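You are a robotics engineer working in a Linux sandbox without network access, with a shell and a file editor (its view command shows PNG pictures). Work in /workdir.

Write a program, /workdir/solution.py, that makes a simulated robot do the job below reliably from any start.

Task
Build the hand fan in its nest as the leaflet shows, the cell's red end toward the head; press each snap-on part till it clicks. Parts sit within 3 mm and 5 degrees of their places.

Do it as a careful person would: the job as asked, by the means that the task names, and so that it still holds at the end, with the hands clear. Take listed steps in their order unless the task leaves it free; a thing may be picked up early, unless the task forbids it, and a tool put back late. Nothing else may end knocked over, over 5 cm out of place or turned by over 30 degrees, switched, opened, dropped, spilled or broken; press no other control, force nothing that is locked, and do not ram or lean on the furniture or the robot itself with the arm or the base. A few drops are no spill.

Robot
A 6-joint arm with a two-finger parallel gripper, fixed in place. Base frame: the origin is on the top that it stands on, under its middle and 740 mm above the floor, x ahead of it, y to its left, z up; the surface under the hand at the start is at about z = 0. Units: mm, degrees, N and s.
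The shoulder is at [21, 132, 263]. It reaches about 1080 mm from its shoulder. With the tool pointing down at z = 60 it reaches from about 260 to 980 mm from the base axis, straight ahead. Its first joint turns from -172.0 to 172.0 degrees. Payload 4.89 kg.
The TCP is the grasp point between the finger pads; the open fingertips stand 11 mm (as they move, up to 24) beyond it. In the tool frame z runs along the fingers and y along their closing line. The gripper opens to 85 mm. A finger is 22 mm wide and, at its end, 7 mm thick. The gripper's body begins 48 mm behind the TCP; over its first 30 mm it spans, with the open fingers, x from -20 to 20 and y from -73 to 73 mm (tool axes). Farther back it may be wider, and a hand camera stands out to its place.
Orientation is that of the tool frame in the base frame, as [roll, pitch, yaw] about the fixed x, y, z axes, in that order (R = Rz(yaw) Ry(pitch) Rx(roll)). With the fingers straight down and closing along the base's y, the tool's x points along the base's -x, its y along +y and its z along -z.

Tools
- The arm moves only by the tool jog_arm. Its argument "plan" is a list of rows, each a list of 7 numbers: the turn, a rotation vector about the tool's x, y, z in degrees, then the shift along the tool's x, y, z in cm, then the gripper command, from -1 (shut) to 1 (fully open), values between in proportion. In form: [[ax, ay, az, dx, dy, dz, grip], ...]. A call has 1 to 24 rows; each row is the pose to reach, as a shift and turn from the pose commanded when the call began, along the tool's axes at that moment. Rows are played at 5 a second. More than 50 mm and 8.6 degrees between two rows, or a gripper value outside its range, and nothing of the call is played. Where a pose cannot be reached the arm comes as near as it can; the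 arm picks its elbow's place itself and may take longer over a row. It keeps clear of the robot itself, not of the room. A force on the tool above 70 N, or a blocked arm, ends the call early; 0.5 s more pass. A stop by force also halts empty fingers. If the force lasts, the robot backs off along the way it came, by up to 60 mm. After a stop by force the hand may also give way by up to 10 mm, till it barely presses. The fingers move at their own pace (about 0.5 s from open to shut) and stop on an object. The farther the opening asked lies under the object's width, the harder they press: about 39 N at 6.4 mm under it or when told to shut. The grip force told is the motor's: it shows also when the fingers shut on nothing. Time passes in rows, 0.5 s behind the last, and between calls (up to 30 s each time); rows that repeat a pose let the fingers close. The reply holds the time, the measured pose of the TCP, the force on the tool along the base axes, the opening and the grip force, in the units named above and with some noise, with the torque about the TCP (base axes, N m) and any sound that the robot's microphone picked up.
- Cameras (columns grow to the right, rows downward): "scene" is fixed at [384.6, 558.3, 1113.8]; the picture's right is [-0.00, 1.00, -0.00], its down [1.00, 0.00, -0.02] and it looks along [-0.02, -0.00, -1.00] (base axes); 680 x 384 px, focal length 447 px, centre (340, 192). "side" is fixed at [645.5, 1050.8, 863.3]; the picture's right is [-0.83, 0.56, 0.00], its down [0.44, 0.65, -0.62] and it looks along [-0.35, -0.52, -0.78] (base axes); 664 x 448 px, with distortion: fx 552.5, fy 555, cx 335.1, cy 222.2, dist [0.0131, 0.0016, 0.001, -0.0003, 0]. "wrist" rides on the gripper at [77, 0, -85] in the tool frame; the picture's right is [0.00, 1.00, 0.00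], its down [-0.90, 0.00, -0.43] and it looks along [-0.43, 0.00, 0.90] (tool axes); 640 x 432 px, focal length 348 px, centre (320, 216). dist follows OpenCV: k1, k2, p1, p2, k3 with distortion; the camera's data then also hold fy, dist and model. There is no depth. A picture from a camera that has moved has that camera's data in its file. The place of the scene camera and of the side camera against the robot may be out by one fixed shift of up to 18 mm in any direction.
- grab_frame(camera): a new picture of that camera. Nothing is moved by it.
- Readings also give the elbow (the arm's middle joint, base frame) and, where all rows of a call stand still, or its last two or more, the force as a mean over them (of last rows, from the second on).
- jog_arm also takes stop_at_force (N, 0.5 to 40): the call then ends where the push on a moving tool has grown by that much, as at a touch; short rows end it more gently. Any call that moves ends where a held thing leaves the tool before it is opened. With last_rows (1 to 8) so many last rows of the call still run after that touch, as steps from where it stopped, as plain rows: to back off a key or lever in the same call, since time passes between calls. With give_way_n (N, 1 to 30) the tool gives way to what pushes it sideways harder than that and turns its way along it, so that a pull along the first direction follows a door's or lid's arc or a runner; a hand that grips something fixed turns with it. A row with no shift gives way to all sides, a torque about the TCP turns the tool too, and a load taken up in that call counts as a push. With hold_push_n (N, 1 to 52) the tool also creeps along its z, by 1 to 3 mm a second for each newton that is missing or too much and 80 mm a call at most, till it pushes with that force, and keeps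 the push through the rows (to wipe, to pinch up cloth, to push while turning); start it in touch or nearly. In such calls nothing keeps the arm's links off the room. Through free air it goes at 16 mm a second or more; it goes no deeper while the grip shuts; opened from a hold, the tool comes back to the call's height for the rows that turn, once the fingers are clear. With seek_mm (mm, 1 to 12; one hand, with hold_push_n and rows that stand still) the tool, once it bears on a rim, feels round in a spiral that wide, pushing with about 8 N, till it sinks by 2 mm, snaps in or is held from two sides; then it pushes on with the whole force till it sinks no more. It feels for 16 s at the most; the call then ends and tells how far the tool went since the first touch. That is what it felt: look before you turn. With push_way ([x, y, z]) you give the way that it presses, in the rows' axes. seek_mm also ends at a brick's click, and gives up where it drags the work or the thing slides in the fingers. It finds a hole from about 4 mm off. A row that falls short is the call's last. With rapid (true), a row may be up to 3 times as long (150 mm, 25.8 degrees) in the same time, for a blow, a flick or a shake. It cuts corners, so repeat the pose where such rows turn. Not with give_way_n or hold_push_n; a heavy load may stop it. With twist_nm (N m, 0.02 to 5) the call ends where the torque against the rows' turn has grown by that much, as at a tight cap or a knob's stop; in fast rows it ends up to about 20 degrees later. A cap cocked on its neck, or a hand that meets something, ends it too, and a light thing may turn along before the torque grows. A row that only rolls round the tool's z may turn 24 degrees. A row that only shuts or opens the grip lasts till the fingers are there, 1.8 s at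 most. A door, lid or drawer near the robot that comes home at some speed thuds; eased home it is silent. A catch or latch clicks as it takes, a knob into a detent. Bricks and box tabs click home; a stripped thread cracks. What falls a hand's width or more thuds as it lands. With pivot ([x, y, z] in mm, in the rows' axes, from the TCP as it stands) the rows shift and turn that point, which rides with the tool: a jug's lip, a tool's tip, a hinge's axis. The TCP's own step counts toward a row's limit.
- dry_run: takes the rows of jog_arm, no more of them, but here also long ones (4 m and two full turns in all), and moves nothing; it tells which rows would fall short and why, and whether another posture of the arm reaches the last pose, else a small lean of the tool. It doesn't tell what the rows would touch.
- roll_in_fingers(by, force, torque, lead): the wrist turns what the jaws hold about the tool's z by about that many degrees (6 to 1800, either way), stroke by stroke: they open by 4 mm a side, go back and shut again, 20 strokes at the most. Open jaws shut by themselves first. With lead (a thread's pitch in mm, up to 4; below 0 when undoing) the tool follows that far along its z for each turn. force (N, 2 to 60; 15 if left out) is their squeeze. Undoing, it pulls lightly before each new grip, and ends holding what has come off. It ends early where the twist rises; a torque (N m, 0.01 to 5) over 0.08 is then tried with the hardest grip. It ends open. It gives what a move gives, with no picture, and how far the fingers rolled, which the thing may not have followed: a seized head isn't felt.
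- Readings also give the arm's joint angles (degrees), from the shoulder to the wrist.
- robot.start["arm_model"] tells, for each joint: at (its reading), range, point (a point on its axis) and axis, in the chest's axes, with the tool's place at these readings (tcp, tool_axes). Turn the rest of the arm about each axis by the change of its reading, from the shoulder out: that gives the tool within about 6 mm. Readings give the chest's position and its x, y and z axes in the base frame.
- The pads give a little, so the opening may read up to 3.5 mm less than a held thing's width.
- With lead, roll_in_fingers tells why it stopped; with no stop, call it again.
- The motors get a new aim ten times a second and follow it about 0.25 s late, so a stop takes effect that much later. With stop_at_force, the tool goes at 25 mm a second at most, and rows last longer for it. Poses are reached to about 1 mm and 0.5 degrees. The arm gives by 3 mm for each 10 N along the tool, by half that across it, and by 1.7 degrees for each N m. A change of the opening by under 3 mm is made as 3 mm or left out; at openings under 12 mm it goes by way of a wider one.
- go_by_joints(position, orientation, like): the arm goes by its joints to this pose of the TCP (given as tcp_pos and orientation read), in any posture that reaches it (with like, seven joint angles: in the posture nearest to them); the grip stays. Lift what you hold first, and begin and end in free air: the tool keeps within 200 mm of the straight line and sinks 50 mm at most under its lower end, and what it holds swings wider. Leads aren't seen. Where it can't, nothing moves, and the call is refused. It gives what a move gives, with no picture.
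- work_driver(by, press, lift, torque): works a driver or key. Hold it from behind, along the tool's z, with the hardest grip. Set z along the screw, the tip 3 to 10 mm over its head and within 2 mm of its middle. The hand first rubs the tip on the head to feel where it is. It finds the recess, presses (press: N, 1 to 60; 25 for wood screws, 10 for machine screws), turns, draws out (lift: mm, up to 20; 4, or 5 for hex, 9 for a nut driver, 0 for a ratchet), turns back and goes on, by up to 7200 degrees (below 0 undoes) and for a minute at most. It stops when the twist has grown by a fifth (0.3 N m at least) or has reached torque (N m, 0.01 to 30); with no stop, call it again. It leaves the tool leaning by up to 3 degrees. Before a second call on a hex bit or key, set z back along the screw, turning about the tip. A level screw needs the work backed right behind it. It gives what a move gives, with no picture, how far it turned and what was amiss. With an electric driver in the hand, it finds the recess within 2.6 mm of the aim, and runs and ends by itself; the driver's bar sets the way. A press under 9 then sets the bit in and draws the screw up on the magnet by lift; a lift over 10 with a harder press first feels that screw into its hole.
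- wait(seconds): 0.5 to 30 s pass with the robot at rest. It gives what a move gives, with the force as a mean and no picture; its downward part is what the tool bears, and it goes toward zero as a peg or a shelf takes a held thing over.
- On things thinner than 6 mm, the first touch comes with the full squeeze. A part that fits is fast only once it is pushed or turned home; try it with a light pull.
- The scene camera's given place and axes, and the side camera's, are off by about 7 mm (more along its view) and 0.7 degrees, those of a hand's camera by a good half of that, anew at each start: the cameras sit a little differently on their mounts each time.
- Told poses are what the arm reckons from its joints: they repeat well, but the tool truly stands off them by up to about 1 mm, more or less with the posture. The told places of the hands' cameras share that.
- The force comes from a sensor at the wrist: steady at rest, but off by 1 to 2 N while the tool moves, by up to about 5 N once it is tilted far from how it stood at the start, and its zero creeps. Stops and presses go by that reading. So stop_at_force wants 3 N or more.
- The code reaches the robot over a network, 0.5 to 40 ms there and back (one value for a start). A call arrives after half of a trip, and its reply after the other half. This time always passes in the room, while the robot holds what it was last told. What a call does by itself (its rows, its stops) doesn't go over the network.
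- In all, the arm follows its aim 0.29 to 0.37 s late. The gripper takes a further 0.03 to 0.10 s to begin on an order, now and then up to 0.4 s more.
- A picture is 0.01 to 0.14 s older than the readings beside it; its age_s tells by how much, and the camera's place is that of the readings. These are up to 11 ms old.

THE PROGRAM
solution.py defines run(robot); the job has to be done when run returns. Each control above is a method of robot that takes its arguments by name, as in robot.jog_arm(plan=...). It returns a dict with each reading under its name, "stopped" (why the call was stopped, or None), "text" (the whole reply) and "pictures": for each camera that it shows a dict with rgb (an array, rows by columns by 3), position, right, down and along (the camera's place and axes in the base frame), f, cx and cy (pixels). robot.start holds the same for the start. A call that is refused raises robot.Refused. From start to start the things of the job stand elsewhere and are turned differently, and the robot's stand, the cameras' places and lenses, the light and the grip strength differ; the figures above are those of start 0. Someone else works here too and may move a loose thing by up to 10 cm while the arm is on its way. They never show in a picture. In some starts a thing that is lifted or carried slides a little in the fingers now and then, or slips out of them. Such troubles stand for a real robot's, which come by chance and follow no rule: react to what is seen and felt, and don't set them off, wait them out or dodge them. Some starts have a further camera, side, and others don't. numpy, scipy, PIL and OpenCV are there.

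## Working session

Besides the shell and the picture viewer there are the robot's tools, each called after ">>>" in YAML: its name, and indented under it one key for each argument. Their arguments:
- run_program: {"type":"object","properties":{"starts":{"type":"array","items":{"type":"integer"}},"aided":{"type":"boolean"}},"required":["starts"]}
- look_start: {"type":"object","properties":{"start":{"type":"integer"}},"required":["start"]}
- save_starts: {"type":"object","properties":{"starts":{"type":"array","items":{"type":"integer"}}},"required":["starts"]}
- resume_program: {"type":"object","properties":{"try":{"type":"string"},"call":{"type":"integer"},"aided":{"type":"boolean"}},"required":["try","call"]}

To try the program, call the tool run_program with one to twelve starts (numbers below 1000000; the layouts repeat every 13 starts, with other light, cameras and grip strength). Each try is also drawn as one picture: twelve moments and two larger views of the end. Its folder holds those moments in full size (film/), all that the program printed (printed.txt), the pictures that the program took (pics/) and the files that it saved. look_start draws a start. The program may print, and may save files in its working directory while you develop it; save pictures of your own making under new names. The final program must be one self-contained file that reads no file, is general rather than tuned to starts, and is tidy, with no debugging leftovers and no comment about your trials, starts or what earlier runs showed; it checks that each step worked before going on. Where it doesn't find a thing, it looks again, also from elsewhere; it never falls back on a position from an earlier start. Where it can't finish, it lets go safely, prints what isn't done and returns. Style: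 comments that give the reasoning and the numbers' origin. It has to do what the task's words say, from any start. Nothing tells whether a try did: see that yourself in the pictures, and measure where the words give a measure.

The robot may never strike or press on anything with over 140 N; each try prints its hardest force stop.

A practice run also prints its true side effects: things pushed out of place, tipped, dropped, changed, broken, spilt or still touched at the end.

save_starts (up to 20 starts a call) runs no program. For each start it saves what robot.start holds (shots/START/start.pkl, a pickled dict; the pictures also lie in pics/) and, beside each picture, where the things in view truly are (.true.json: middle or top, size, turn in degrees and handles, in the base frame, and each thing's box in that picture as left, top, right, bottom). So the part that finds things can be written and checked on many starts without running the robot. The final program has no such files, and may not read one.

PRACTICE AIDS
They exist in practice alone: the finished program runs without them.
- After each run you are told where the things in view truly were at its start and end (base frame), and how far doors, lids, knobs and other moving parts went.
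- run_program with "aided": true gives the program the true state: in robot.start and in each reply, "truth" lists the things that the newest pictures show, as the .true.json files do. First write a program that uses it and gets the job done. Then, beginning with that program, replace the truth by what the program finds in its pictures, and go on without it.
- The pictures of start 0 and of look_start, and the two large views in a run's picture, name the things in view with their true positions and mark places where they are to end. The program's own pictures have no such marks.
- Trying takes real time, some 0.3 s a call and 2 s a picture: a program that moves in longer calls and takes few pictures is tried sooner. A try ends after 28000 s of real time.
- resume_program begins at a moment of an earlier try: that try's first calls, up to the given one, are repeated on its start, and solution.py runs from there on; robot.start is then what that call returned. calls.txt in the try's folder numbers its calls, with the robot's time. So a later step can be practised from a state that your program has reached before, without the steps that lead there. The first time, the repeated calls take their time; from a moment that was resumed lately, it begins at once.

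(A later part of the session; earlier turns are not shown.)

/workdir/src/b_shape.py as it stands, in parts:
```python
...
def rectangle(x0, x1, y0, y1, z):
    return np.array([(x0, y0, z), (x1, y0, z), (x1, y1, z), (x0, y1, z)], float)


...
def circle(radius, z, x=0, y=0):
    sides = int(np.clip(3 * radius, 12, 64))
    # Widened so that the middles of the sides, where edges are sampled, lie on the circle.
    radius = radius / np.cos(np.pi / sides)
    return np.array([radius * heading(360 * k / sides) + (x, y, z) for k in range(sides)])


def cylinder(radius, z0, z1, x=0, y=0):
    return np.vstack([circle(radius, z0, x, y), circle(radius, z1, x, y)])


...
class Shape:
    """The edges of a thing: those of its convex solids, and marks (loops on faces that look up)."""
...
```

```bash
cd /workdir && cat src/a_geo.py src/b_shape.py src/c_models.py
```

```text
import itertools

import cv2
import numpy as np
from scipy.spatial import ConvexHull
from scipy.spatial.transform import Rotation

# ---------------------------------------------------------------- geometry
# Poses are 4 x 4 matrices; lengths are in mm and angles in degrees.

X, Y, Z = np.eye(3)
inv = np.linalg.inv
norm = np.linalg.norm


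def unit(v):
    return np.asarray(v, float) / norm(v)


def pose(place=(0, 0, 0), axes=np.eye(3)):
    T = np.eye(4)
    T[:3, :3], T[:3, 3] = axes, place
    return T


def shift(x=0, y=0, z=0):
    return pose((x, y, z))


def turn(axis, degrees):
    return pose(axes=Rotation.from_rotvec(unit(axis) * degrees, degrees=True).as_matrix())


def nudge(six):
    """The pose for a shift (first three numbers) and a rotation vector (last three)."""
    return pose(six[:3], Rotation.from_rotvec(six[3:], degrees=True).as_matrix())


def six_of(T):
    return np.r_[T[:3, 3], Rotation.from_matrix(T[:3, :3]).as_rotvec(degrees=True)]


def apply(T, points):
    return np.asarray(points, float) @ T[:3, :3].T + T[:3, 3]


def at(T):
    return T[:3, 3].copy()


def heading(degrees):
    return np.array([np.cos(np.radians(degrees)), np.sin(np.radians(degrees)), 0])


def bearing(v):
    return np.degrees(np.arctan2(v[1], v[0]))


def flat(place, yaw, z=0):
    """The upright pose at height z over or under a place."""
    return shift(place[0], place[1], z) @ turn(Z, yaw)


def apart(A, B):
    """Distance and angle between two poses."""
    six = six_of(inv(A) @ B)
    return norm(six[:3]), norm(six[3:])


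DOWN = turn(X, 180)  # fingers straight down, closing along y, the camera on the +x side


# ---------------------------------------------------------------- shapes

def rectangle(x0, x1, y0, y1, z):
    return np.array([(x0, y0, z), (x1, y0, z), (x1, y1, z), (x0, y1, z)], float)


def box(x0, x1, y0, y1, z0, z1):
    return np.vstack([rectangle(x0, x1, y0, y1, z0), rectangle(x0, x1, y0, y1, z1)])


def circle(radius, z, x=0, y=0):
    sides = int(np.clip(3 * radius, 12, 64))
    # Widened so that the middles of the sides, where edges are sampled, lie on the circle.
    radius = radius / np.cos(np.pi / sides)
    return np.array([radius * heading(360 * k / sides) + (x, y, z) for k in range(sides)])


def cylinder(radius, z0, z1, x=0, y=0):
    return np.vstack([circle(radius, z0, x, y), circle(radius, z1, x, y)])


def faces(corners):
    """The planes that bound the convex hull of the corners."""
    return np.unique(ConvexHull(corners).equations.round(5), axis=0)


def hidden(points, eye, solids):
    """Which points lie in, or seen from the eye behind, one of the convex solids."""
    result = np.zeros(len(points), bool)
    for planes in solids:
        # Each solid is shrunk by 0.15 mm so that it does not hide its own edges.
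        a = points @ planes[:, :3].T + planes[:, 3] + 0.15
        b = planes[:, :3] @ eye + planes[:, 3] + 0.15
        crossing = a / np.where(a == b, 1e-9, a - b)
        enters = np.where(a > 0, np.where(b < a, crossing, 9), 0).max(1)
        leaves = np.where((b > 0) & (b > a), crossing, 1).min(1)
        result |= enters < leaves
    return result


class Shape:
    """The edges of a thing: those of its convex solids, and marks (loops on faces that look up)."""

    def __init__(self, spacing, solids=(), marks=(), screens=()):
        samples = []

        def edge(a, b, left, right, sharp):
            count = max(1, round(norm(b - a) / spacing))
            for k in range(count):
                samples.append([*(a + (b - a) * (k + 0.5) / count), *unit(b - a), *left, *right, sharp])

        for corners in solids:
            hull = ConvexHull(corners)
            normals = hull.equations[:, :3]
            for i, j in ((i, j) for i, row in enumerate(hull.neighbors) for j in row if i < j):
                if normals[i] @ normals[j] < 0.99999:
                    a, b = corners[np.intersect1d(hull.simplices[i], hull.simplices[j])]
                    # Two faces that both show differ enough in shade only at a bend of over 50 degrees.
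                    edge(a, b, normals[i], normals[j], normals[i] @ normals[j] < 0.64)
        for loop in marks:
            for a, b in zip(loop, np.roll(loop, -1, axis=0)):
                edge(a, b, Z, Z, True)
        self.samples = np.array(samples)
        self.solids = [faces(corners) for corners in (*solids, *screens)]
        self.corners = np.vstack([*solids, *marks, *screens])

    def edges(self, eye):
        """Points and directions of the edges that show from the eye (in the shape's frame)."""
        points, tangents, left, right, sharp = np.split(self.samples, [3, 6, 9, 12], axis=1)
        first, second = (((eye - points) * n).sum(1) > 0 for n in (left, right))
        shows = (first != second) | (first & (sharp[:, 0] > 0))
        shows[shows] = ~hidden(points[shows], eye, self.solids)
        return points[shows], tangents[shows]


# ---------------------------------------------------------------- the things
# Sizes were measured in calibrated pictures. Unless noted, a thing's origin is the middle of its
# underside, z is up, and x points toward the fan's head once the thing is fitted.

def extruded(x0, x1, profile):
    """A bar along x whose cross-section is the (y, z) profile and its mirror image."""
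    return np.array([(x, sign * y, z) for x in (x0, x1) for sign in (1, -1) for y, z in profile])


def chamfered(radius, z0, z1, chamfer, x=0):
    return np.vstack([cylinder(radius, z0, z1 - chamfer, x), circle(radius - chamfer, z1, x)])


# Nest: origin on the bench under the ring's centre.
NEST_TOP = 12.2
NEST = Shape(3, [box(-185, 59.8, -64.7, 64.7, 0, NEST_TOP), cylinder(50, NEST_TOP, 22.2),
                 box(-67, -53, -18.3, 18.3, NEST_TOP, 23)])
# Shell: origin under the head's centre. Its rim and the top of its handle are what shows well.
SHELL = Shape(2, marks=[circle(45.2, 42), circle(41.1, 42), rectangle(-135.4, -47, -18.1, 18.1, 25),
                        rectangle(-133.7, -47, -16.4, 16.4, 25)], screens=[cylinder(44, 14, 41.9)])
MOTOR = Shape(1, [cylinder(12.05, 0, 16.1), cylinder(1, 17, 24)], [circle(3.2, 16.8)])
BLADE = np.array([(-2, 11.3, 8.2), (-8, 18.5, 8.2), (-12.4, 25.6, 8.2), (-11, 32.3, 8.2), (0, 34.3, 4.5),
                  (7.6, 33, 1.8), (12.2, 27.4, 1.8), (13.6, 21.3, 1.8), (11.4, 14.8, 1.8), (7, 8.4, 1.6)])
ROTOR = Shape(1.5, marks=[apply(turn(Z, 72 * k), BLADE) for k in range(5)] + [circle(10, 16.2)],
              screens=[chamfered(10.9, 0, 16.2, 0.9)])
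# Board: upright, its chamfered edge down and its components toward -x.
BOARD = Shape(1, [extruded(-0.8, 0.8, [(12, 0), (13, 1), (13, 19.8)])])
# Cell: origin at its centre, the red end toward +x.
CELL = Shape(1.5, [apply(turn(Y, 90), chamfered(9.1, 19, 32.5, 0.5)),
                   apply(turn(Y, -90), chamfered(9.1, -19, 32.5, 0.5))])
COVER = Shape(1.5, [extruded(-44.4, 44.4, [(18.1, 3.4), (18.1, 9), (16, 12.8), (11.3, 14.8)]),
                    chamfered(3, 14.8, 20.5, 0.6, 20.1)], [circle(0.9, 14.8, 2.1, y) for y in (-5, 0, 5)])
KNOB = Shape(1, [cylinder(8.1, 0, 9.3)])
# Tail loop: origin under the slotted face.
TAIL = Shape(1.2, [extruded(-10.1, 0, [(17, 0), (17, 19.9), (11.7, 24.3)]), box(-23.5, -18.4, -16.6, 16.6, 0, 8)]
             + [box(-18.4, -10.1, 13.6 * s, 16.6 * s, 0, 8) for s in (1, -1)])
GUARD = Shape(2, [cylinder(40.2, 0.9, 3.9)], [circle(36.9, 3.9), circle(15.3, 3.7), circle(11, 12.9)],
              [chamfered(12, 3.7, 12.9, 1)])
CAP = Shape(1.2, [cylinder(16.1, 0, 10.7)])
# Cell holder: its slot for the board runs along x through two pairs of posts.
HOLDER = Shape(1.5, [box(-50, 50, -40, 40, 0, 6.2)]
               + [box(x, x + 5.3, 1.1 * s, 4 * s, 6.2, 14.3) for x in (-42, -15.2) for s in (1, -1)],
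               screens=[box(13, 32, -33, 33, 6.2, 24)])
```

```bash
cd /workdir && cat src/d_vision.py src/e_arm.py
```

```text
# ---------------------------------------------------------------- pictures

# The hand camera in the tool frame, from the robot's data sheet.
CAMERA = pose((77, 0, -85), np.array([[0, 1, 0], [-0.90277, 0, -0.43013], [-0.43013, 0, 0.90277]]).T)


def reach_of_tips(gap):
    """How far the fingertips stand beyond the TCP: they swing on 57 mm links (11 mm open, 24.6 at most)."""
    return 11.2 + 0.96 * (np.sqrt(57.15 ** 2 - (gap / 2 - 4.9) ** 2) - 43.05)


def finger_boxes(gap):
    """Pad, finger and links of each side, as boxes in the tool frame."""
    tip, y = reach_of_tips(gap), gap / 2
    side = [box(-11, 11, y, y + 7.5, tip - 38, tip),
            np.vstack([rectangle(-8, 8, y + 7, y + 9, tip - 10), box(-8, 8, y + 7, y + 21, tip - 55, tip - 22)]),
            np.vstack([rectangle(-19, 19, y - 1, y + 27, tip - 40), rectangle(-20, 20, 5, 73, -55)])]
    return [corners * (1, sign, 1) for corners in side for sign in (1, -1)]


class View:
    """A picture with its camera; mount is the correction to the camera's told pose."""

    def __init__(self, picture, mount=np.eye(4), gap=None):
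        self.rgb = picture['rgb'].astype(np.float32)
        self.size = np.array(self.rgb.shape[1::-1])
        axes = Rotation.from_matrix(np.array([picture[k] for k in ('right', 'down', 'along')]).T)
        self.told = pose(picture['position'], axes.as_matrix())
        self.camera = self.told @ mount
        self.hand = self.told @ inv(CAMERA)
        self.focal = np.array([picture['f'], picture.get('fy', picture['f'])])
        self.centre = np.array([picture['cx'], picture['cy']]) - 0.5
        self.screens = [] if gap is None else [faces(apply(self.hand, c)) for c in finger_boxes(gap)]
        smooth = cv2.GaussianBlur(self.rgb, (0, 0), 0.7)
        self.slopes = [cv2.Sobel(smooth, -1, dx, 1 - dx, scale=1 / 8) for dx in (1, 0)]
        # Most of a picture is plain, so the median slope tells the grain; an edge has to stand well over it.
        self.faint = 0.8 + 2 * np.median(norm(self.slopes[0], axis=2))

    def project(self, points, camera=None):
        local = apply(inv(self.camera if camera is None else camera), points)
        return self.centre + self.focal * local[..., :2] / np.maximum(local[..., 2:], 1)

    def inside(self, pixels, margin=3):
        return ((pixels > margin) & (pixels < self.size - 1 - margin)).all(-1)

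    def outline(self, shape, T):
        """The shape's edge points that should show, with their pixels and the edges' normals there."""
        points, tangents = shape.edges(apply(inv(T), at(self.camera)))
        pixels = self.project(apply(T, points))
        along = self.project(apply(T, points + 0.1 * tangents)) - pixels
        normals = along[:, ::-1] * (-1, 1) / (norm(along, axis=1, keepdims=True) + 1e-9)
        keep = self.inside(pixels) & ~hidden(apply(T, points), at(self.camera), self.screens)
        return points[keep], pixels[keep], normals[keep]

    def nearest_edges(self, pixels, normals, reach):
        """For each pixel, the offset along its normal to the best edge within reach (nan if none)."""
        steps = np.arange(-reach - 0.5, reach + 0.6, 0.5)
        where = (pixels[:, None] + steps[:, None] * normals[:, None]).astype(np.float32)
        gx, gy = (cv2.remap(g, where, None, cv2.INTER_CUBIC) for g in self.slopes)
        nx, ny = normals.T[:, :, None, None]
        across, along = norm(gx * nx + gy * ny, axis=2), norm(gx * ny - gy * nx, axis=2)
        before, here, after = across[:, :-2], across[:, 1:-1], across[:, 2:]
        peak = (here >= before) & (here > after) & (here > self.faint) & (here > 1.5 * along[:, 1:-1])
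        merit = peak * here / (here + 3 * self.faint) * (1 - 0.6 * (steps[1:-1] / reach) ** 2)
        best = np.arange(len(pixels)), merit.argmax(1)
        vertex = 0.25 * (before - after)[best] / np.minimum((before - 2 * here + after)[best], -1e-6)
        return np.where(peak[best], steps[1:-1][best[1]] + vertex, np.nan)


def search(view, shape, guesses, radius, step):
    """Slides each guess over a level grid; gives the poses whose edges best follow the picture's, best first."""
    gx, gy = view.slopes
    xx, xy, yy = (gx * gx).sum(2), (gx * gy).sum(2), (gy * gy).sum(2)
    # An edge's direction as the double angle: a match scores 1, texture averages 0, and contrast hardly counts.
    field = np.dstack([xx - yy, 2 * xy]) / (xx + yy + 4 * view.faint ** 2)[..., None]
    ticks = np.arange(-(radius // step), radius // step + 1) * step
    grid = np.array([p for p in itertools.product(ticks, ticks, [0]) if norm(p) <= radius])
    results = []
    for T in guesses:
        points, pixels, normals = view.outline(shape, T)
        if len(points) < 10:
            continue
        some = np.linspace(0, len(points) - 1, min(len(points), 160)).astype(int)
        where = view.project(apply(T, points[some]) + grid[:, None]).astype(np.float32)
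        nx, ny = normals[some].T
        scores = (cv2.remap(field, where, None, cv2.INTER_LINEAR) * np.c_[nx * nx - ny * ny, 2 * nx * ny]).sum(2)
        scores = scores.mean(1)
        results.append((scores.max(), pose(grid[scores.argmax()]) @ T))
    return [T for _, T in sorted(results, key=lambda r: -r[0])]


def refine(views, shape, T, freedom, reaches=(3, 2, 1.5), frame=None, mount_freedom=(0,) * 6, seen=None):
    """Fits the shape's pose to the edges in the views.

    freedom holds how far the pose may plausibly be off along and about each axis of the frame (0: not at all;
    the frame is the shape's own if none is given), mount_freedom the same for the hand camera, which is then corrected in the views.
    seen may give for each view the pose at which the shape appears in it, if that is far from T.
    Gives the pose and the support: the share of the shape's edges that the pictures show within a pixel.
    """
    spread = np.r_[freedom, mount_freedom].astype(float)
    free = np.flatnonzero(spread)
    cameras = [view.camera for view in views]
    frame = T if frame is None else frame
    x, support = np.zeros(12), 0

    def moved(x):
        return frame @ nudge(x[:6]) @ inv(frame) @ T

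    for reach in reaches:
        matches, expected = [], 0
        for view, camera, start in zip(views, cameras, seen or [moved(x)] * len(views)):
            points, pixels, normals = view.outline(shape, start)
            expected += len(points)
            if len(points):
                offsets = view.nearest_edges(pixels, normals, reach)
                ok = ~np.isnan(offsets)
                matches.append((view, camera, points[ok], (pixels * normals).sum(1)[ok] + offsets[ok], normals[ok]))
        if sum(len(match[2]) for match in matches) < 12:
            return T, 0

        def misses(x):
            placed, mount = moved(x), nudge(x[6:])
            return np.concatenate([(view.project(apply(placed, points), camera @ mount) * normals).sum(1) - found
                                   for view, camera, points, found, normals in matches])

        for _ in range(4):
            r = misses(x)
            J = np.stack([(misses(x + 0.01 * np.eye(12)[i]) - r) / 0.01 for i in free], axis=1)
            # Cauchy weights drop false edges. Neighbouring samples err alike, so 40 count as independent per view.
            scale = max(0.4, reach / 4, np.median(np.abs(r)))
            w = min(1, 40 * len(views) / len(r)) / (0.4 ** 2 * (1 + (r / scale) ** 2))
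            x[free] -= np.linalg.solve(J.T @ (w[:, None] * J) + np.diag(spread[free] ** -2),
                                       J.T @ (w * r) + x[free] / spread[free] ** 2)
        for view, camera in zip(views, cameras):
            view.camera = camera @ nudge(x[6:])
        support, seen = (np.abs(misses(x)) < 1).sum() / expected, None
    return moved(x), support


# ---------------------------------------------------------------- the arm

class Trouble(Exception):
    """A step did not work out; a fresh attempt may."""


class Dropped(Trouble):
    """The held part has left the fingers."""


STIFFNESS = 10 / 3  # N for each mm that the arm gives along the tool


def between(A, B, step=45, twist=8):
    """Poses along the straight line from A to B, no farther apart than a row may be."""
    six = six_of(inv(A) @ B)
    count = int(max(1, np.ceil(norm(six[:3]) / step), np.ceil(norm(six[3:]) / twist)))
    return [A @ nudge(six * k / count) for k in range(1, count + 1)]


class Linkage:
    """The arm's geometry in its usual posture; the link lengths are those of the arm model."""

    def __init__(self, start):
        model = start['arm_model']
        self.origin = np.add(model['point'][0], start['chest position'])
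        self.limits = np.delete(model['range'], 2, axis=0)  # the third of the seven joints is a dummy

    def solve(self, T):
        """Joint angles and the centres of the elbow and the three wrist housings; None if out of reach."""
        x, _, z, place = T[:3].T
        wrist = place - 242.1 * z - self.origin
        if norm(wrist[:2]) < 160:
            return None
        j1 = bearing(wrist) - np.degrees(np.arcsin(134 / norm(wrist[:2])))
        out, side = heading(j1), heading(j1 + 90)
        if abs(z @ side) > 0.9:
            return None
        back = unit(np.cross(side, z))
        u, v = (wrist + 100 * back) @ out, (wrist + 100 * back)[2]
        cosine = (u * u + v * v - 425 ** 2 - 392 ** 2) / (2 * 425 * 392)
        if abs(cosine) > 1:
            return None
        j3 = np.arccos(cosine)
        j2 = np.arctan2(u, v) - np.arctan2(392 * np.sin(j3), 425 + 392 * cosine)
        j4 = j2 + j3 + np.arctan2(-back[2], -back @ out)
        j6 = np.arctan2(np.cross(back, x) @ z, back @ x)
        joints = np.r_[j1, np.degrees([j2, j3, j4, np.arccos(z @ side), j6])]
        elbow = 425 * (np.sin(j2) * out + np.cos(j2) * Z)
        return joints, self.origin + [elbow, wrist + 100 * back - 134 * side, wrist + 100 * back, wrist]

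    def margin(self, T):
        """How many degrees the joints stay from their limits at T (negative if it cannot be reached)."""
        solution = self.solve(T)
        if solution is None:
            return -99
        room = np.minimum(solution[0] - self.limits[:, 0], self.limits[:, 1] - solution[0])
        # The hand moves poorly in the last 20 degrees before the elbow is straight.
        return min(room.min(), solution[0][2] - 20)

    def axes(self, joints):
        j1, j2, j3, j4, j5, j6 = joints
        return (turn(Z, j1) @ turn(Y, j2 + j3 - j4) @ turn(X, 90 - j5) @ turn(Z, 180 - j6) @ DOWN)[:3, :3]

    def swing(self, A, B):
        """Poses from A to B round the base, with the wrist turning the way that its limits allow."""
        joints = [self.solve(T)[0] for T in (A, B)]
        wrists = [at(T) - 242.1 * T[:3, 2] - self.origin for T in (A, B)]
        polar = [np.array([norm(w[:2]), bearing(w), at(T)[2]]) for w, T in zip(wrists, (A, B))]

        def point(t):
            radius, angle, height = polar[0] + (polar[1] - polar[0]) * t
            axes = self.axes(joints[0] + (joints[1] - joints[0]) * t)
            place = self.origin + radius * heading(angle) + 242.1 * axes[:, 2]
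            return pose((place[0], place[1], height), axes)

        fine = [point(t) for t in np.linspace(0, 1, 9)]
        count = int(np.ceil(8 * max((np.array(apart(P, Q)) / (45, 8)).max() for P, Q in zip(fine, fine[1:]))))
        return [point(k / count) for k in range(1, count)] + [B]


class Arm:
    """Moves the tool to poses in the base frame. Rows count from the commanded pose, so that is tracked."""

    def __init__(self, robot):
        self.robot, self.reading = robot, robot.start
        self.linkage = Linkage(robot.start)
        self.goal, self.opening = self.pose, self.gap
        self.heard = []

    @property
    def pose(self):
        axes = Rotation.from_euler('xyz', self.reading['orientation'], degrees=True)
        return pose(self.reading['tcp_pos'], axes.as_matrix())

    @property
    def gap(self):
        return self.reading['finger_gap']

    @property
    def force(self):
        return np.array(self.reading.get('mean force') or self.reading['wrist_force'])

    def play(self, poses, **options):
        """Plays the poses as rows; True if a touch that was asked for ended them."""
        while poses:
            # A call's turns must stay under half a revolution to be unambiguous.
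            batch = list(itertools.takewhile(lambda T: apart(self.goal, T)[1] < 170, poses[:24]))
            poses = poses[len(batch):]
            plan = [[*six[3:], *six[:3] / 10, min(1, self.opening / 42.5 - 1)]
                    for six in (six_of(inv(self.goal) @ T) for T in batch)]
            self.reading = self.robot.jog_arm(plan=np.array(plan).tolist(), **options)
            if self.reading.get('heard'):
                self.heard.append(self.reading['heard'])
            stopped = self.reading['stopped']
            if stopped and 'as was asked' in stopped:
                way = unit(at(batch[-1]) - at(self.goal))
                self.goal = pose(way * (way @ (at(self.pose) - at(self.goal)))) @ self.goal
                return True
            if stopped:
                self.goal = self.pose
                raise Trouble(stopped)
            self.goal = batch[-1]
            distance, angle = apart(self.goal, self.pose)
            if distance > 5 + norm(self.force) / 2 or angle > 5:
                self.goal = self.pose
                raise Trouble('the arm fell short of a pose')
            if norm(self.force) < 4 and distance > 1:
                # In free air the arm is within 1 mm of its aim; more is drift in the tracking.
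                self.goal = self.goal @ nudge(six_of(inv(self.goal) @ self.pose) / 2)
        return False

    def move(self, T, step=45, **options):
        return self.play(between(self.goal, T, step), **options)

    def grip(self, opening):
        self.opening = max(0, opening)
        self.play([self.goal])
```

```bash
cd /workdir && cat dev/dv.py dev/xs.py dev/e6.py dev/mj.py dev/t4.py
```

```text
import sys,glob,pickle,os
import numpy as np
np.set_printoptions(suppress=True,precision=2,linewidth=200)
_src=''.join(open(f).read() for f in sorted(glob.glob('/workdir/src/[a-e]_*.py')))
exec(_src)
M12=nudge(np.array([-0.07,-1.48,0.16,0,0.085,-0.37]))
def V(f,mount=np.eye(4)):
    r=pickle.load(open(f,'rb')); v=View(r['pictures']['wrist'],mount,r.get('finger_gap',85)); v.name=f.split('/')[-1][:-4]; v.r=r; return v
def VS(pat,mount=np.eye(4)): return [V(f,mount) for f in sorted(glob.glob(pat))]
def draw(v,items,half=None,scale=2,gamma=1.0,label=''):
    O=[v.outline(s,T) for s,T in items]
    if half:
        u=np.vstack([o[1] for o in O]); c=np.round((u.max(0)+u.min(0))/2) if len(u) else np.array([320.,216]); o0=c-half
        im=cv2.getRectSubPix(v.rgb,(2*half,2*half),tuple(map(float,c-.5)))
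    else: o0=np.zeros(2); im=v.rgb
    im=cv2.resize((255*(im/255)**gamma).astype(np.uint8),None,fx=scale,fy=scale,interpolation=cv2.INTER_CUBIC)
    for P,u,n in O:
        if not len(u): continue
        off=v.nearest_edges(u,n,1.5)
        for a,d in zip(u,off):
            cv2.circle(im,tuple(np.round(((a-o0+.5)*scale-.5)*8).astype(int)),8,(255,0,255) if abs(d)<1 else (255,200,0),-1,cv2.LINE_AA,3)
    cv2.putText(im,getattr(v,'name','')+' '+label,(5,15),0,0.5,(255,255,0)); return im
def sheet(ims,out,cols):
    h=max(i.shape[0] for i in ims); w=max(i.shape[1] for i in ims)
    ims=[np.pad(i,((0,h-i.shape[0]),(0,w-i.shape[1]),(0,0))) for i in ims]
    while len(ims)%cols: ims.append(np.zeros_like(ims[0]))
    cv2.imwrite(out,np.vstack([np.hstack(ims[i:i+cols]) for i in range(0,len(ims),cols)])[:,:,::-1])
def overlay(views,shape,T,out='/workdir/dev/m1.png',half=None,scale=2,cols=4,gamma=1.0):
    sheet([draw(v,[(shape,T)],half,scale,gamma) for v in views],out,cols)
def cost(views,shape,T):
    c=[]
    for v in views:
        P,u,n=v.outline(shape,T)
        if len(P): d=np.nan_to_num(v.nearest_edges(u,n,2.5),nan=3); c.append(np.log(1+(d/0.5)**2))
    return np.concatenate(c).mean()
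def tune(views,make,par,T,freedom,keys=None,steps=(0.8,0.4,0.2,0.1),mf=(0,)*6):
    par=dict(par)
    for st in steps:
        for it in range(2):
            T,sup=refine(views,make(**par),T,freedom,(3,2),None,mf); best=cost(views,make(**par),T)
            for k in keys or par:
                for sg in (1,-1):
                    while True:
                        p={**par,k:round(par[k]+sg*st,3)}
                        try: c=cost(views,make(**p),T)
                        except Exception: break
                        if c<best-1e-4: best,par=c,p
                        else: break
    T,sup=refine(views,make(**par),T,freedom,(2,1.5),None,mf)
    print(par,'pose',six_of(T),'support %.2f cost %.3f'%(sup,best)); return par,T
def desc(T): return '%s yaw %.1f tilt %s'%(at(T),bearing(T[:3,0]),six_of(inv(flat(at(T),bearing(T[:3,0])))@T)[3:5])
def calib(vs,shape,T,fr=(5,5,0,0,0,5),rad=12,yaws=(0,)):
    seen=[]
    for v in vs:
        S=search(v,shape,[T@turn(Z,a) for a in yaws],rad,.5)[0]; S,s=refine([v],shape,S,fr); seen.append(S)
    T,s=refine(vs,shape,T,fr,(2,3,2,1.5),None,(4,4,3,.5,.5,.5),seen)
    m=inv(vs[0].told)@vs[0].camera; print('calib',desc(T),'support %.2f'%s,'mount',six_of(m)); return T,m
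import pickle
np.set_printoptions(suppress=True,precision=2,linewidth=200)
M12=nudge(np.array([.15,-1.4,.22,0,.04,-.41])); N12=flat((622.5,-154.1),44.87)
COUNT=[0]
def go(a,T,z=130):
    A=shift(z=max(0,z-a.goal[2,3]))@a.goal; B=shift(z=max(0,z-T[2,3]))@T
    a.play(between(a.goal,A)+a.linkage.swing(A,B)+between(B,T)+[T])
def look(a,name):
    r=a.robot.grab_frame(camera='wrist'); r['finger_gap']=a.gap; r['tcp_pos']=a.reading['tcp_pos']; r['orientation']=a.reading['orientation']
    COUNT[0]+=1; v=View(r['pictures']['wrist'],M12,a.gap); v.name=f'{COUNT[0]:03d}_{name}'; v.r=r; v.items=[]
    pickle.dump(r,open(v.name+'.pkl','wb')); return v
def show(v,shape,T,label=''):
    v.items.append((shape,T)); im=cv2.resize(v.rgb.astype(np.uint8),None,fx=2,fy=2,interpolation=cv2.INTER_CUBIC)
    for s,P in v.items:
        _,u,n=v.outline(s,P)
        if len(u):
            for p,d in zip(u,v.nearest_edges(u,n,1.5)):
                cv2.circle(im,tuple(np.round(((p+.5)*2-.5)*8).astype(int)),8,(255,0,255) if abs(d)<1 else (255,200,0),-1,cv2.LINE_AA,3)
    cv2.imwrite(v.name+'.jpg',im[:,:,::-1],[1,92])
def desc(T): return '%s yaw %.1f tilt %s'%(at(T),bearing(T[:3,0]),six_of(inv(flat(at(T),bearing(T[:3,0])))@T)[3:5])
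def truth(a,name):
    for cam in ('scene','side'):
        r=a.robot.grab_frame(camera=cam)
        for t in r['truth']['things'] if isinstance(r['truth'],dict) else r['truth']:
            if name in t['name']: return t
def say(a,tag,F=None):
    F=N12@shift(z=12.2) if F is None else F
    print(f"  {tag:12s} t{a.reading['time']:.1f} cmd",apply(inv(F),at(a.goal)).round(1),'pos',apply(inv(F),at(a.pose)).round(1),'F',(a.force@F[:3,:3]).round(1),'T',(np.array(a.reading['ft_torque'])@F[:3,:3]).round(2),'gap',a.gap,a.reading['grip_force'],a.reading.get('heard',''))
def grasp(x,tipz,w): return shift(x,0,tipz+reach_of_tips(w))@DOWN
PARTS=dict(
 motor=(MOTOR,grasp(0,7,24),24,shift(z=5),True),
 rotor=(ROTOR,grasp(0,9.5,22),21.8,shift(z=22),True),
 cell=(CELL,grasp(0,-2,18),18.2,shift(-96.7,0,22),False),
 cover=(COVER,grasp(0,4.5,36),36.2,shift(-91,0,21.6),False),
 knob=(KNOB,grasp(0,2.5,16),16.2,shift(-71,0,37),True),
 loop=(TAIL,grasp(-12,4,34),34,shift(-135.6,0,11),False),
 guard=(GUARD,grasp(0,5.5,24),24,shift(z=38),True),
 cap=(CAP,grasp(0,2.5,32),32.2,shift(z=42),True),
 shell=(SHELL,grasp(-85,13,36),36.2,shift(),False))
def coarse(a,name):
    t=truth(a,name); c,y=t['centre'],t['yaw']
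    if name=='shell': return flat(c,y+90,2.6)@shift(47.5)@turn(Y,-5)
    if name=='loop': return flat(c,y+90)@shift(11.7)
    if name=='cell': return flat(c,y+90,15.5)
    return flat(c,y+90)
def pick(a,name,T,yaw):
    shape,g,w,seat,rnd=PARTS[name]
    def tool(T): return T@turn(Z,yaw-bearing(T[:3,0]) if rnd else yaw)@g if rnd else T@g@turn(Z,yaw)
    a.opening=w+22
    go(a,shift(z=40)@tool(T)); v=look(a,name+'_before')
    T=search(v,shape,[T@turn(Z,d) for d in (range(0,72,4) if name=='rotor' else (0,))],6,.5)[0]
    T,s=refine([v],shape,T,(3,3,1,0,0,0 if rnd and name!='rotor' else 3) if name!='shell' else (3,3,3,3,3,3)); show(v,shape,T); print(name,'on table',desc(T),'sup %.2f'%s)
    G=a.goal@inv(v.hand)@tool(T) if 0 else tool(T)
    a.move(shift(z=10)@G); a.move(G,10); say(a,'at grasp',T)
    a.grip(w-12); say(a,'closed',T)
    held=inv(a.pose)@T; held[1,3]=0
    a.move(shift(z=30)@G,15); v=look(a,name+'_lifted')
    held=inhand(v,name,inv(tool(T))@T)
    return held
def inhand(v,name,held):
    shape=PARTS[name][0]
    T,s=refine([v],shape,v.hand@held,(1.5,.5,1,.3,1,1),(5,3,2,1.5),v.hand@shift(z=20)); show(v,shape,T)
    print('   in hand',name,six_of(inv(held)@inv(v.hand)@T),'sup %.2f'%s); return inv(v.hand)@T
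def shell_fit(v,S):
    S2,s=refine([v],SHELL,S,(1.5,1.5,.7,.5,.5,1)); show(v,SHELL,S2); print('   shell in nest',six_of(inv(N12)@S2),'sup %.2f'%s); return S2
def hover(a,name,held,S,yaw,up=15):
    shape,g,w,seat,rnd=PARTS[name]
    def tool(S,held):
        T=S@seat@inv(held)
        return S@seat@turn(Z,yaw-bearing((inv(S)@T)[:3,0]))@inv(held) if rnd else T
    go(a,shift(z=up)@tool(S,held)); v=look(a,name+'_hover')
    held=inhand(v,name,held)
    if name!='shell':
        v.screens+=[faces(apply(v.hand@held,shape.corners))]; S=shell_fit(v,S)
    W=a.pose@inv(v.hand)@tool(S,held)      # wanted reading at the seat
    W=pose(at(a.pose)-at(v.hand))@tool(S,held)
    return W,S,held
def servo(a,W,n=3):
    for k in range(n):
        e=at(W)-at(a.pose); e[2]=0
        if norm(e)<0.25: break
        a.move(pose(e-0.6*Z)@a.goal)
def lower(a,name,W,S,held,up=8,below=6):
    a.move(shift(z=up)@W,10); servo(a,W); F=S@inv(shift(*(at(W@held)-at(W))@S[:3,:3])); say(a,'above',F)
    a.move(shift(z=-up-below)@a.goal,1.5,stop_at_force=4); say(a,'touch',F); return F
def press(a,F,limit=50):
    a.heard.clear()
    for k in range(22):
        a.move(shift(z=-1.5)@a.goal); say(a,f'push {k}',F)
        if a.heard or a.force[2]>limit: break
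    a.move(shift(z=a.force[2]/STIFFNESS-0.5)@a.goal); say(a,'relaxed',F)
def leave(a,name,S,opening):
    a.grip(opening); a.move(shift(z=45)@a.goal,20); v=look(a,name+'_after'); S=shell_fit(v,S)
    t=truth(a,name); print('   truth',name,t and (apply(inv(S),t['centre']),t['yaw']-bearing(S[:3,0]),t['tilt'])); return S
def run(robot):
    a=Arm(robot); S=N12@shift(z=12.2)
    held=pick(a,'shell',coarse(a,'shell'),0)
    W,S,held=hover(a,'shell',held,S,0,20); F=lower(a,'shell',W,S,held); S=leave(a,'shell',S,55)
    for name,y0,y1 in (('motor',180,180),('guard',-20,180)):
        if name=='guard': break
        held=pick(a,name,coarse(a,name),y0)
        W,S,held=hover(a,name,held,S,y1); F=lower(a,name,W,S,held); press(a,F); S=leave(a,name,S,PARTS[name][2]+12)
    # rotor: tilted fetch
    T=coarse(a,'rotor'); r=bearing(at(T)-[60,0,0])
    for lean in range(0,45,2):
        G=flat(at(T),r,0)@shift(z=9)@turn(Y,lean)@shift(-5,0,reach_of_tips(22)+1)@DOWN
        if a.linkage.margin(G)>2: break
    print('lean',lean,at(G)); a.opening=40
    go(a,shift(z=40)@G); look(a,'rotor_tilt'); a.move(G,10); say(a,'at',T); a.grip(10); say(a,'closed',T); look(a,'rotor_tilt')
    a.move(shift(z=20)@G); look(a,'rotor_tilt')
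    D=shift(130,60,0)@G
    a.move(shift(z=20)@D); a.move(shift(z=-2)@D,2,stop_at_force=3); say(a,'set',T); a.grip(40); a.move(shift(z=50)@a.goal)
    name='rotor'; held=pick(a,name,coarse(a,name),180)
    W,S,held=hover(a,name,held,S,180,22); F=lower(a,name,W,S,held,12); press(a,F); S=leave(a,name,S,PARTS[name][2]+12)
import sys,cv2,numpy as np,glob
# usage: mj.py cols scale files... -> dev/m1.png
cols=int(sys.argv[1]); sc=float(sys.argv[2]); ims=[]
for f in sys.argv[3:]:
    if f.endswith('pkl'):
        import pickle; im=cv2.resize(pickle.load(open(f,'rb'))['pictures']['wrist']['rgb'][:,:,::-1],None,fx=2,fy=2)
    else: im=cv2.imread(f)
    im=cv2.resize(im,None,fx=sc/2,fy=sc/2,interpolation=cv2.INTER_AREA); cv2.putText(im,f.split('/')[-1][:-4],(5,15),0,.5,(0,255,255)); ims.append(im)
while len(ims)%cols: ims.append(np.zeros_like(ims[0]))
cv2.imwrite('/workdir/dev/m1.png',np.vstack([np.hstack(ims[i:i+cols]) for i in range(0,len(ims),cols)]))
from dv import *
import json
def plan_view(view, z, centre, half, step):
    t=np.arange(-half,half+1,step); gx,gy=np.meshgrid(t+centre[0],t+centre[1])
    u=view.project(np.dstack([gx,gy,np.full_like(gx,z)]).astype(float)).astype(np.float32)
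    return cv2.remap(view.rgb,u,None,cv2.INTER_LINEAR), view.inside(u,1), np.dstack([gx,gy])
def nest_candidates(view):
    img,ok,xy=plan_view(view,15,(0,0),1100,4)
    pale=np.sqrt(img.min(2)); pale[~ok]=np.median(pale[ok])
    t=np.arange(-160,161,4); gx,gy=np.meshgrid(t,t)
    best=np.full(pale.shape,-1.); ang=np.zeros(pale.shape)
    for yaw in range(0,360,5):
        c,s,_=heading(yaw); x=gx*c+gy*s-62.5; y=-gx*s+gy*c; r=np.hypot(x,y)
        area=(abs(x+62.5)<140)&(abs(y)<83)
        plate=(abs(x+62.5)<122.5)&(abs(y)<65)&~((r>35)&(r<50))&~((abs(x+60)<7)&(abs(y)<18))&~((abs(x+128)<7)&(abs(y)<28))
        # the ring counts as much as the outline
        w=area*(1+2*(r<60)); k=w*(plate-(w*plate).sum()/w.sum())
        f=lambda im,kk: cv2.filter2D(im,-1,kk.astype(np.float32))
        W=w/w.sum(); var=f(pale**2,W)-f(pale,W)**2
        sc=f(pale,k)/w.sum()/np.sqrt((np.maximum(var,0)+1)*(k*k/np.maximum(w,1)).sum()/w.sum())
        m=sc>best; best[m]=sc[m]; ang[m]=yaw
    pk=(best==cv2.dilate(best,np.ones((31,31))))&ok&(best>0.3)
    return sorted([(best[i,j],flat(xy[i,j],ang[i,j])@shift(62.5)) for i,j in zip(*np.nonzero(pk))],key=lambda r:-r[0])
if __name__=='__main__':
  N={}
  for s in range(13):
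    st=pickle.load(open(f'../shots/{s}/start.pkl','rb'))
    import time;t=time.time()
    C=nest_candidates(View(st['pictures']['scene']))
    print(s,'%.1fs'%(time.time()-t),[(round(c,2),at(T)[:2].round().tolist(),round(bearing(T[:3,0]))) for c,T in C[:3]]); N[s]=C[0][1]
  pickle.dump(N,open('nests.pkl','wb'))
  import matplotlib
```

```bash
cd /workdir && ls runs runs/011_start12 | head -80; cat dev/e7.py; cat shots/12/pics/*scene*.true.json | head -60
```

```text
runs:
002_start2
003_start2
004_start2
005_start12
005_start6
006_start12
006_start4
007_start12
008_start12
009_start12
010_start12
011_start12

runs/011_start12:
001_sh_270_b.pkl
002_sh_270_a.pkl
003_sh_180_d.pkl
004_sh_180_b.pkl
005_sh_180_c.pkl
006_sh_180_a.pkl
007_sh_90_c.pkl
008_sh_90_d.pkl
009_sh_90_a.pkl
010_sh_90_b.pkl
011_sh_0_c.pkl
012_sh_0_a.pkl
013_sh_0_d.pkl
014_sh_0_b.pkl
calls.txt
film
film.png
pics
printed.txt
solution.py
def run(robot):
    a=Arm(robot); L=a.linkage; a.opening=85
    def dry(T):
        P=between(a.goal,T,200,30)
        plan=[[*s[3:],*s[:3]/10,1] for s in (six_of(inv(a.goal)@Q) for Q in P)]
        r=robot.dry_run(plan=np.array(plan).tolist()); return r
    a.move(shift(z=60)@a.goal)
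    go(a,flat((400,60),20,130)@DOWN)
    for c in ((254,110),(198,54),(207,-65)):
      for flip in (0,):
        r=bearing(np.array(c)-[60,0])
        for lean in range(10,55,8):
            G=flat(c,r,0)@shift(z=9)@turn(Y,lean)@shift(-5,0,reach_of_tips(22)+1)@DOWN@turn(Z,flip)
            q=L.solve(G); rr=dry(G)
            print(c,lean,q and q[0].round(),rr['text'].replace('\n',' | ')[:330])
    print({k:v for k,v in rr.items() if k!='text'})
    def free(T):
        P=apply(inv(N12),np.vstack([apply(T,[[0,0,24],[0,73,-48],[0,-73,-48],[110,0,-85]]),L.solve(T)[1]]))
        return not np.any((P[:,0]-0.7*P[:,2]>70)&(np.abs(P[:,1]+45)<260)&(P[:,2]<330))
    C=[]
    for y in range(0,360,90):
        for tag,lean,d,x in (('a',0,160,-10),('b',25,160,-20),('c',0,140,-110),('d',25,140,-110)):
            R=turn(Z,y+45)@turn(Y,lean)@DOWN
            T=pose(apply(N12,[x,0,45])-apply(R@CAMERA,[0,-0.1*d,d]))@R
            if L.margin(T)>4 and free(T): C.append((L.solve(T)[0][5],f'sh_{y}_{tag}',T))
    for _,n,T in sorted(C,key=lambda c:c[0]):
        go(a,T,120); look(a,n)
{"time_s": 0.0, "things": [{"name": "rear shell", "centre": [378.0, -368.0, 18.0], "size": [89.0, 184.0, 42.0], "yaw": -74.0, "tilt": 5, "foot_top_z": [-11.0, 47.0], "box": [346, 215, 391, 275]}, {"name": "circuit board", "centre": [753.0, -229.0, 3.0], "size": [26.0, 6.0, 20.0], "yaw": 160.0, "tilt": 95, "foot_top_z": [-1.0, 7.0], "box": [294, 147, 301, 154]}, {"name": "fan motor", "centre": [405.0, 45.0, 12.0], "size": [24.0, 24.0, 24.0], "yaw": 123.0, "tilt": 0, "foot_top_z": [0.0, 24.0], "box": [225, 268, 235, 278]}, {"name": "small rotor", "centre": [254.0, 110.0, 8.0], "size": [68.0, 66.0, 16.0], "yaw": 128.0, "tilt": 0, "foot_top_z": [0.0, 16.0], "box": [201, 320, 227, 346]}, {"name": "battery cell", "centre":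 [657.0, -352.0, 15.0], "size": [18.0, 65.0, 18.0], "yaw": -32.0, "tilt": 9, "foot_top_z": [5.0, 26.0], "box": [330, 161, 351, 171]}, {"name": "handle cover", "centre": [573.0, -470.0, 10.0], "size": [36.0, 88.0, 20.0], "yaw": -18.0, "tilt": 0, "foot_top_z": [0.0, 20.0], "box": [369, 175, 397, 188]}, {"name": "speed knob", "centre": [878.0, -423.0, 5.0], "size": [16.0, 16.0, 10.0], "yaw": -33.0, "tilt": 0, "foot_top_z": [0.0, 10.0]}, {"name": "tail loop", "centre": [207.0, -65.0, 12.0], "size": [34.0, 23.0, 24.0], "yaw": -151.0, "tilt": 0, "foot_top_z": [0.0, 25.0], "box": [274, 325, 288, 341]}, {"name": "front guard", "centre": [787.0, -516.0, 6.0], "size": [80.0, 80.0, 13.0], "yaw": -164.0, "tilt": 0, "foot_top_z": [0.0, 13.0], "box": [365, 115, 389, 135]}, {"name": "hub cap", "centre": [497.0, -528.0, 5.0], "size": [32.0, 32.0, 11.0], "yaw": -147.0, "tilt": 0, "foot_top_z": [0.0, 11.0], "box": [402, 193, 413, 204]}, {"name": "hand fan leaflet", "centre": [796.0, -23.0, 133.0], "size": [420.0, 193.0, 265.0], "yaw": -47.0, "tilt": 0, "foot_top_z": [0.0, 265.0], "box": [145, 47, 294, 219]}, {"name": "shell rest", "centre": [446.0, -91.0, 8.0], "size": [104.0, 202.0, 16.0], "yaw": -45.0, "tilt": 0, "foot_top_z": [0.0, 17.0], "box": [237, 218, 312, 281]}]}
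```

View /workdir/start0/pics/000_side.png

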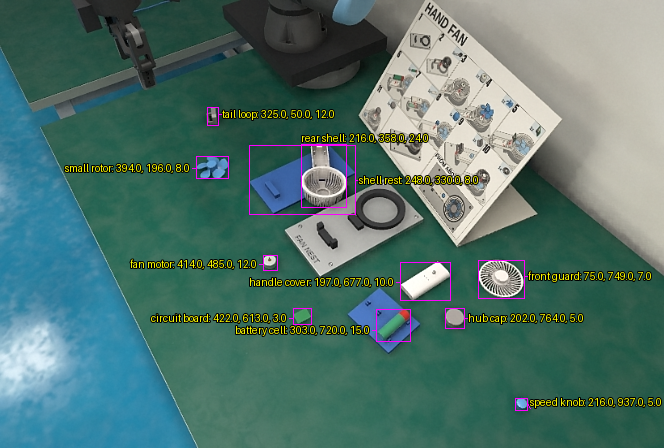

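View /workdir/start0/pics/000_wrist.png

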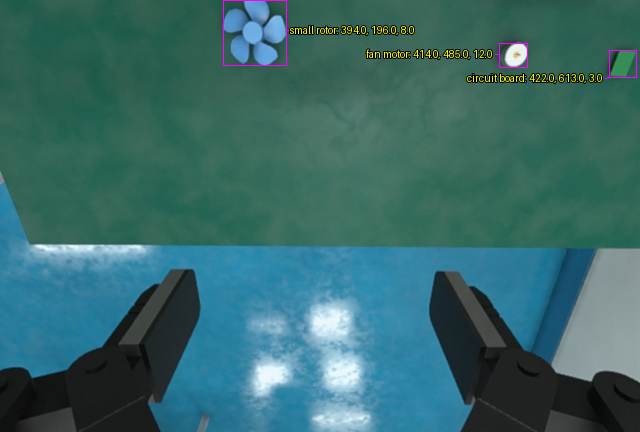

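```bash
cd /workdir && python3 - <<'E'
import re
s=open('src/c_models.py').read()
old=s[s.index("SHELL = "):s.index("BLADE = ")]
new='''SHELL = Shape(2, [np.vstack([circle(46.1, 42.6), circle(46, 37.4)])],
              [circle(40.9, 43.4), rectangle(-135.3, -47, -18.1, 18.1, 26.1)[[1, 0, 3, 2]],
               rectangle(-133.2, -47, -16.3, 16.3, 26.1)[[1, 0, 3, 2]]], [cylinder(44, 14, 41.9)])
MOTOR = Shape(1, [np.vstack([circle(11.6, 0), circle(11.95, 15.8)]), cylinder(1, 17, 24)], [circle(3.15, 16.7)])
'''
s=s.replace(old,new).replace("cylinder(16.1, 0, 10.7)","cylinder(16.1, 0, 10.3)")
open('src/c_models.py','w').write(s)
E
tail -60 runs/010_start12/printed.txt; tail -30 runs/010_start12/calls.txt
```

```text
shell on table [ 425.81 -353.04    2.71] yaw 15.9 tilt [ 0.08 -5.  ] sup 0.77
  at grasp     t8.4 cmd [-85.    0.   36.3] pos [-84.4  -0.4  36.5] F [-0.  -0.4  0.8] T [0.07 0.   0.  ] gap 58.5 0.1 
  closed       t10.3 cmd [-85.    0.   36.3] pos [-84.5  -0.3  37. ] F [0.  0.1 3. ] T [ 0.05 -0.29  0.06] gap 31.1 48.8 
   in hand shell [-2.02 -0.61 -2.95 -0.04  0.57 -0.52] sup 0.38
   in hand shell [ 0.27  0.01 -0.02 -0.05  0.11 -0.  ] sup 0.40
  above        t18.2 cmd [-0.2 -0.2  6.3] pos [-0.2 -0.3  6.6] F [-0.6  0.2  1.1] T [-0.03 -0.06  0.01] gap 31.1 48.6 
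  touch        t20.3 cmd [-0.2 -0.2  0.2] pos [-0.  -0.1  0.2] F [-0.5 -0.5  1.9] T [ 0.04 -0.04  0.01] gap 31.1 48.2 
   shell in nest [ 0.25 -0.39 14.17 -0.06 -0.7  -0.07] sup 0.87
   truth shell (array([-48.38,  -0.79,  19.43]), np.float64(-89.80297921884781), 0)
motor on table [405.05  45.78  -0.71] yaw -147.0 tilt [0. 0.] sup 0.92
  at grasp     t29.4 cmd [ 0.  -0.  31.3] pos [-0.4 -0.1 31.1] F [0.4 0.4 1.5] T [-0.06  0.05 -0.01] gap 45.9 0.0 
  closed       t30.6 cmd [ 0.  -0.  31.3] pos [-0.3 -0.2 30.8] F [0.4 0.6 1.6] T [-0.07  0.04  0.  ] gap 23.5 53.3 
   in hand motor [-1.1   0.58 -0.85  0.65  1.2   0.  ] sup 0.80
   in hand motor [-0.53  0.42 -0.57  0.42  0.63 -0.06] sup 0.79
   shell in nest [-0.25 -0.12 13.56 -0.07 -0.2  -0.07] sup 0.82
  above        t38.5 cmd [-0.9 -0.4 10.9] pos [-0.6 -0.7 11.3] F [-0.5 -0.2  1. ] T [ 0.04 -0.08 -0.  ] gap 23.5 53.0 
  touch        t40.4 cmd [-0.9 -0.4  5.9] pos [-0.4 -0.3  5.9] F [-0.6  0.1  1.7] T [-0.01 -0.11  0.01] gap 23.5 53.3 
  push 0       t41.2 cmd [-0.9 -0.4  4.4] pos [-0.3 -0.4  5.9] F [-0.9  0.5  4. ] T [ 0.05 -0.11 -0.  ] gap 23.5 52.5 
  push 1       t42.1 cmd [-0.9 -0.3  2.9] pos [-0.3 -0.4  5.8] F [-0.8  2.1  8.8] T [ 0.07  0.   -0.03] gap 23.5 52.5 
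  push 2       t42.9 cmd [-0.9 -0.3  1.4] pos [-0.2 -0.4  5.8] F [-0.9  2.7 11.5] T [ 0.11  0.04 -0.03] gap 23.5 52.6 
  push 3       t43.8 cmd [-0.9 -0.3 -0.1] pos [-0.  -0.5  5.4] F [-0.2  3.9 14.8] T [ 0.13  0.06 -0.05] gap 23.5 53.0 
  push 4       t44.6 cmd [-0.9 -0.3 -1.6] pos [ 0.8 -0.9  2.2] F [ 1.4  2.4 10.6] T [ 0.11 -0.22  0.02] gap 23.5 52.3 
  push 5       t45.5 cmd [-0.9 -0.3 -3.1] pos [ 0.9 -1.   2.1] F [ 2.2  2.8 13. ] T [ 0.09 -0.19 -0.  ] gap 23.5 52.9 
  push 6       t46.3 cmd [-1.  -0.3 -4.6] pos [ 1.  -1.   1.4] F [ 1.5  4.2 15.6] T [ 0.11 -0.23 -0.01] gap 23.5 52.6 
  push 7       t47.2 cmd [-1.  -0.3 -6.1] pos [ 1.  -1.   1.4] F [ 1.4  4.7 18.6] T [ 0.1  -0.2  -0.01] gap 23.5 52.6 
  push 8       t48.0 cmd [-1.  -0.3 -7.6] pos [ 0.9 -1.1  1.2] F [ 0.8  5.8 23.1] T [ 0.15 -0.2  -0.02] gap 23.5 53.6 
  push 9       t48.9 cmd [-1.  -0.3 -9.1] pos [ 0.6 -0.8  0.5] F [ 0.1  6.9 24.4] T [ 0.17 -0.14 -0.05] gap 23.5 53.0 snap
  relaxed      t49.7 cmd [-0.9 -0.3 -2.3] pos [ 0.6 -0.8  0.5] F [2.3 1.7 8.6] T [ 0.04 -0.24 -0.02] gap 23.5 52.9 
   shell in nest [ 0.1   0.   13.47  0.04 -0.25  0.12] sup 0.77
   truth motor (array([-1.02, -0.28, 15.53]), np.float64(123.01024084108847), 0)
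lean 12 [254.34 110.19  34.91]
Traceback (most recent call last):
  File "solution.py", line 579, in run
    go(a,shift(z=40)@G); look(a,'rotor_tilt'); a.move(G,10); say(a,'at',T); a.grip(10); say(a,'closed',T); look(a,'rotor_tilt')
                                               ~~~~~~^^^^^^
  File "solution.py", line 465, in move
    return self.play(between(self.goal, T, step), **options)
           ~~~~~~~~~^^^^^^^^^^^^^^^^^^^^^^^^^^^^^^^^^^^^^^^^
  File "solution.py", line 458, in play
    raise Trouble('the arm fell short of a pose')
<run_path>.Trouble: the arm fell short of a pose
26 30.6 s jog_arm
27 31.7 s jog_arm
28 31.7 s grab_frame
29 35.0 s jog_arm
30 35.0 s grab_frame
31 36.0 s jog_arm
32 36.8 s jog_arm
33 37.7 s jog_arm
34 38.5 s jog_arm
35 40.4 s jog_arm
36 41.2 s jog_arm
37 42.1 s jog_arm
38 42.9 s jog_arm
39 43.8 s jog_arm
40 44.6 s jog_arm
41 45.5 s jog_arm
42 46.3 s jog_arm
43 47.2 s jog_arm
44 48.0 s jog_arm
45 48.9 s jog_arm
46 49.7 s jog_arm
47 51.2 s jog_arm
48 52.5 s jog_arm
49 52.5 s grab_frame
50 52.5 s grab_frame
51 52.6 s grab_frame
52 57.6 s jog_arm
53 59.7 s jog_arm
54 59.7 s grab_frame
55 60.8 s jog_arm
```

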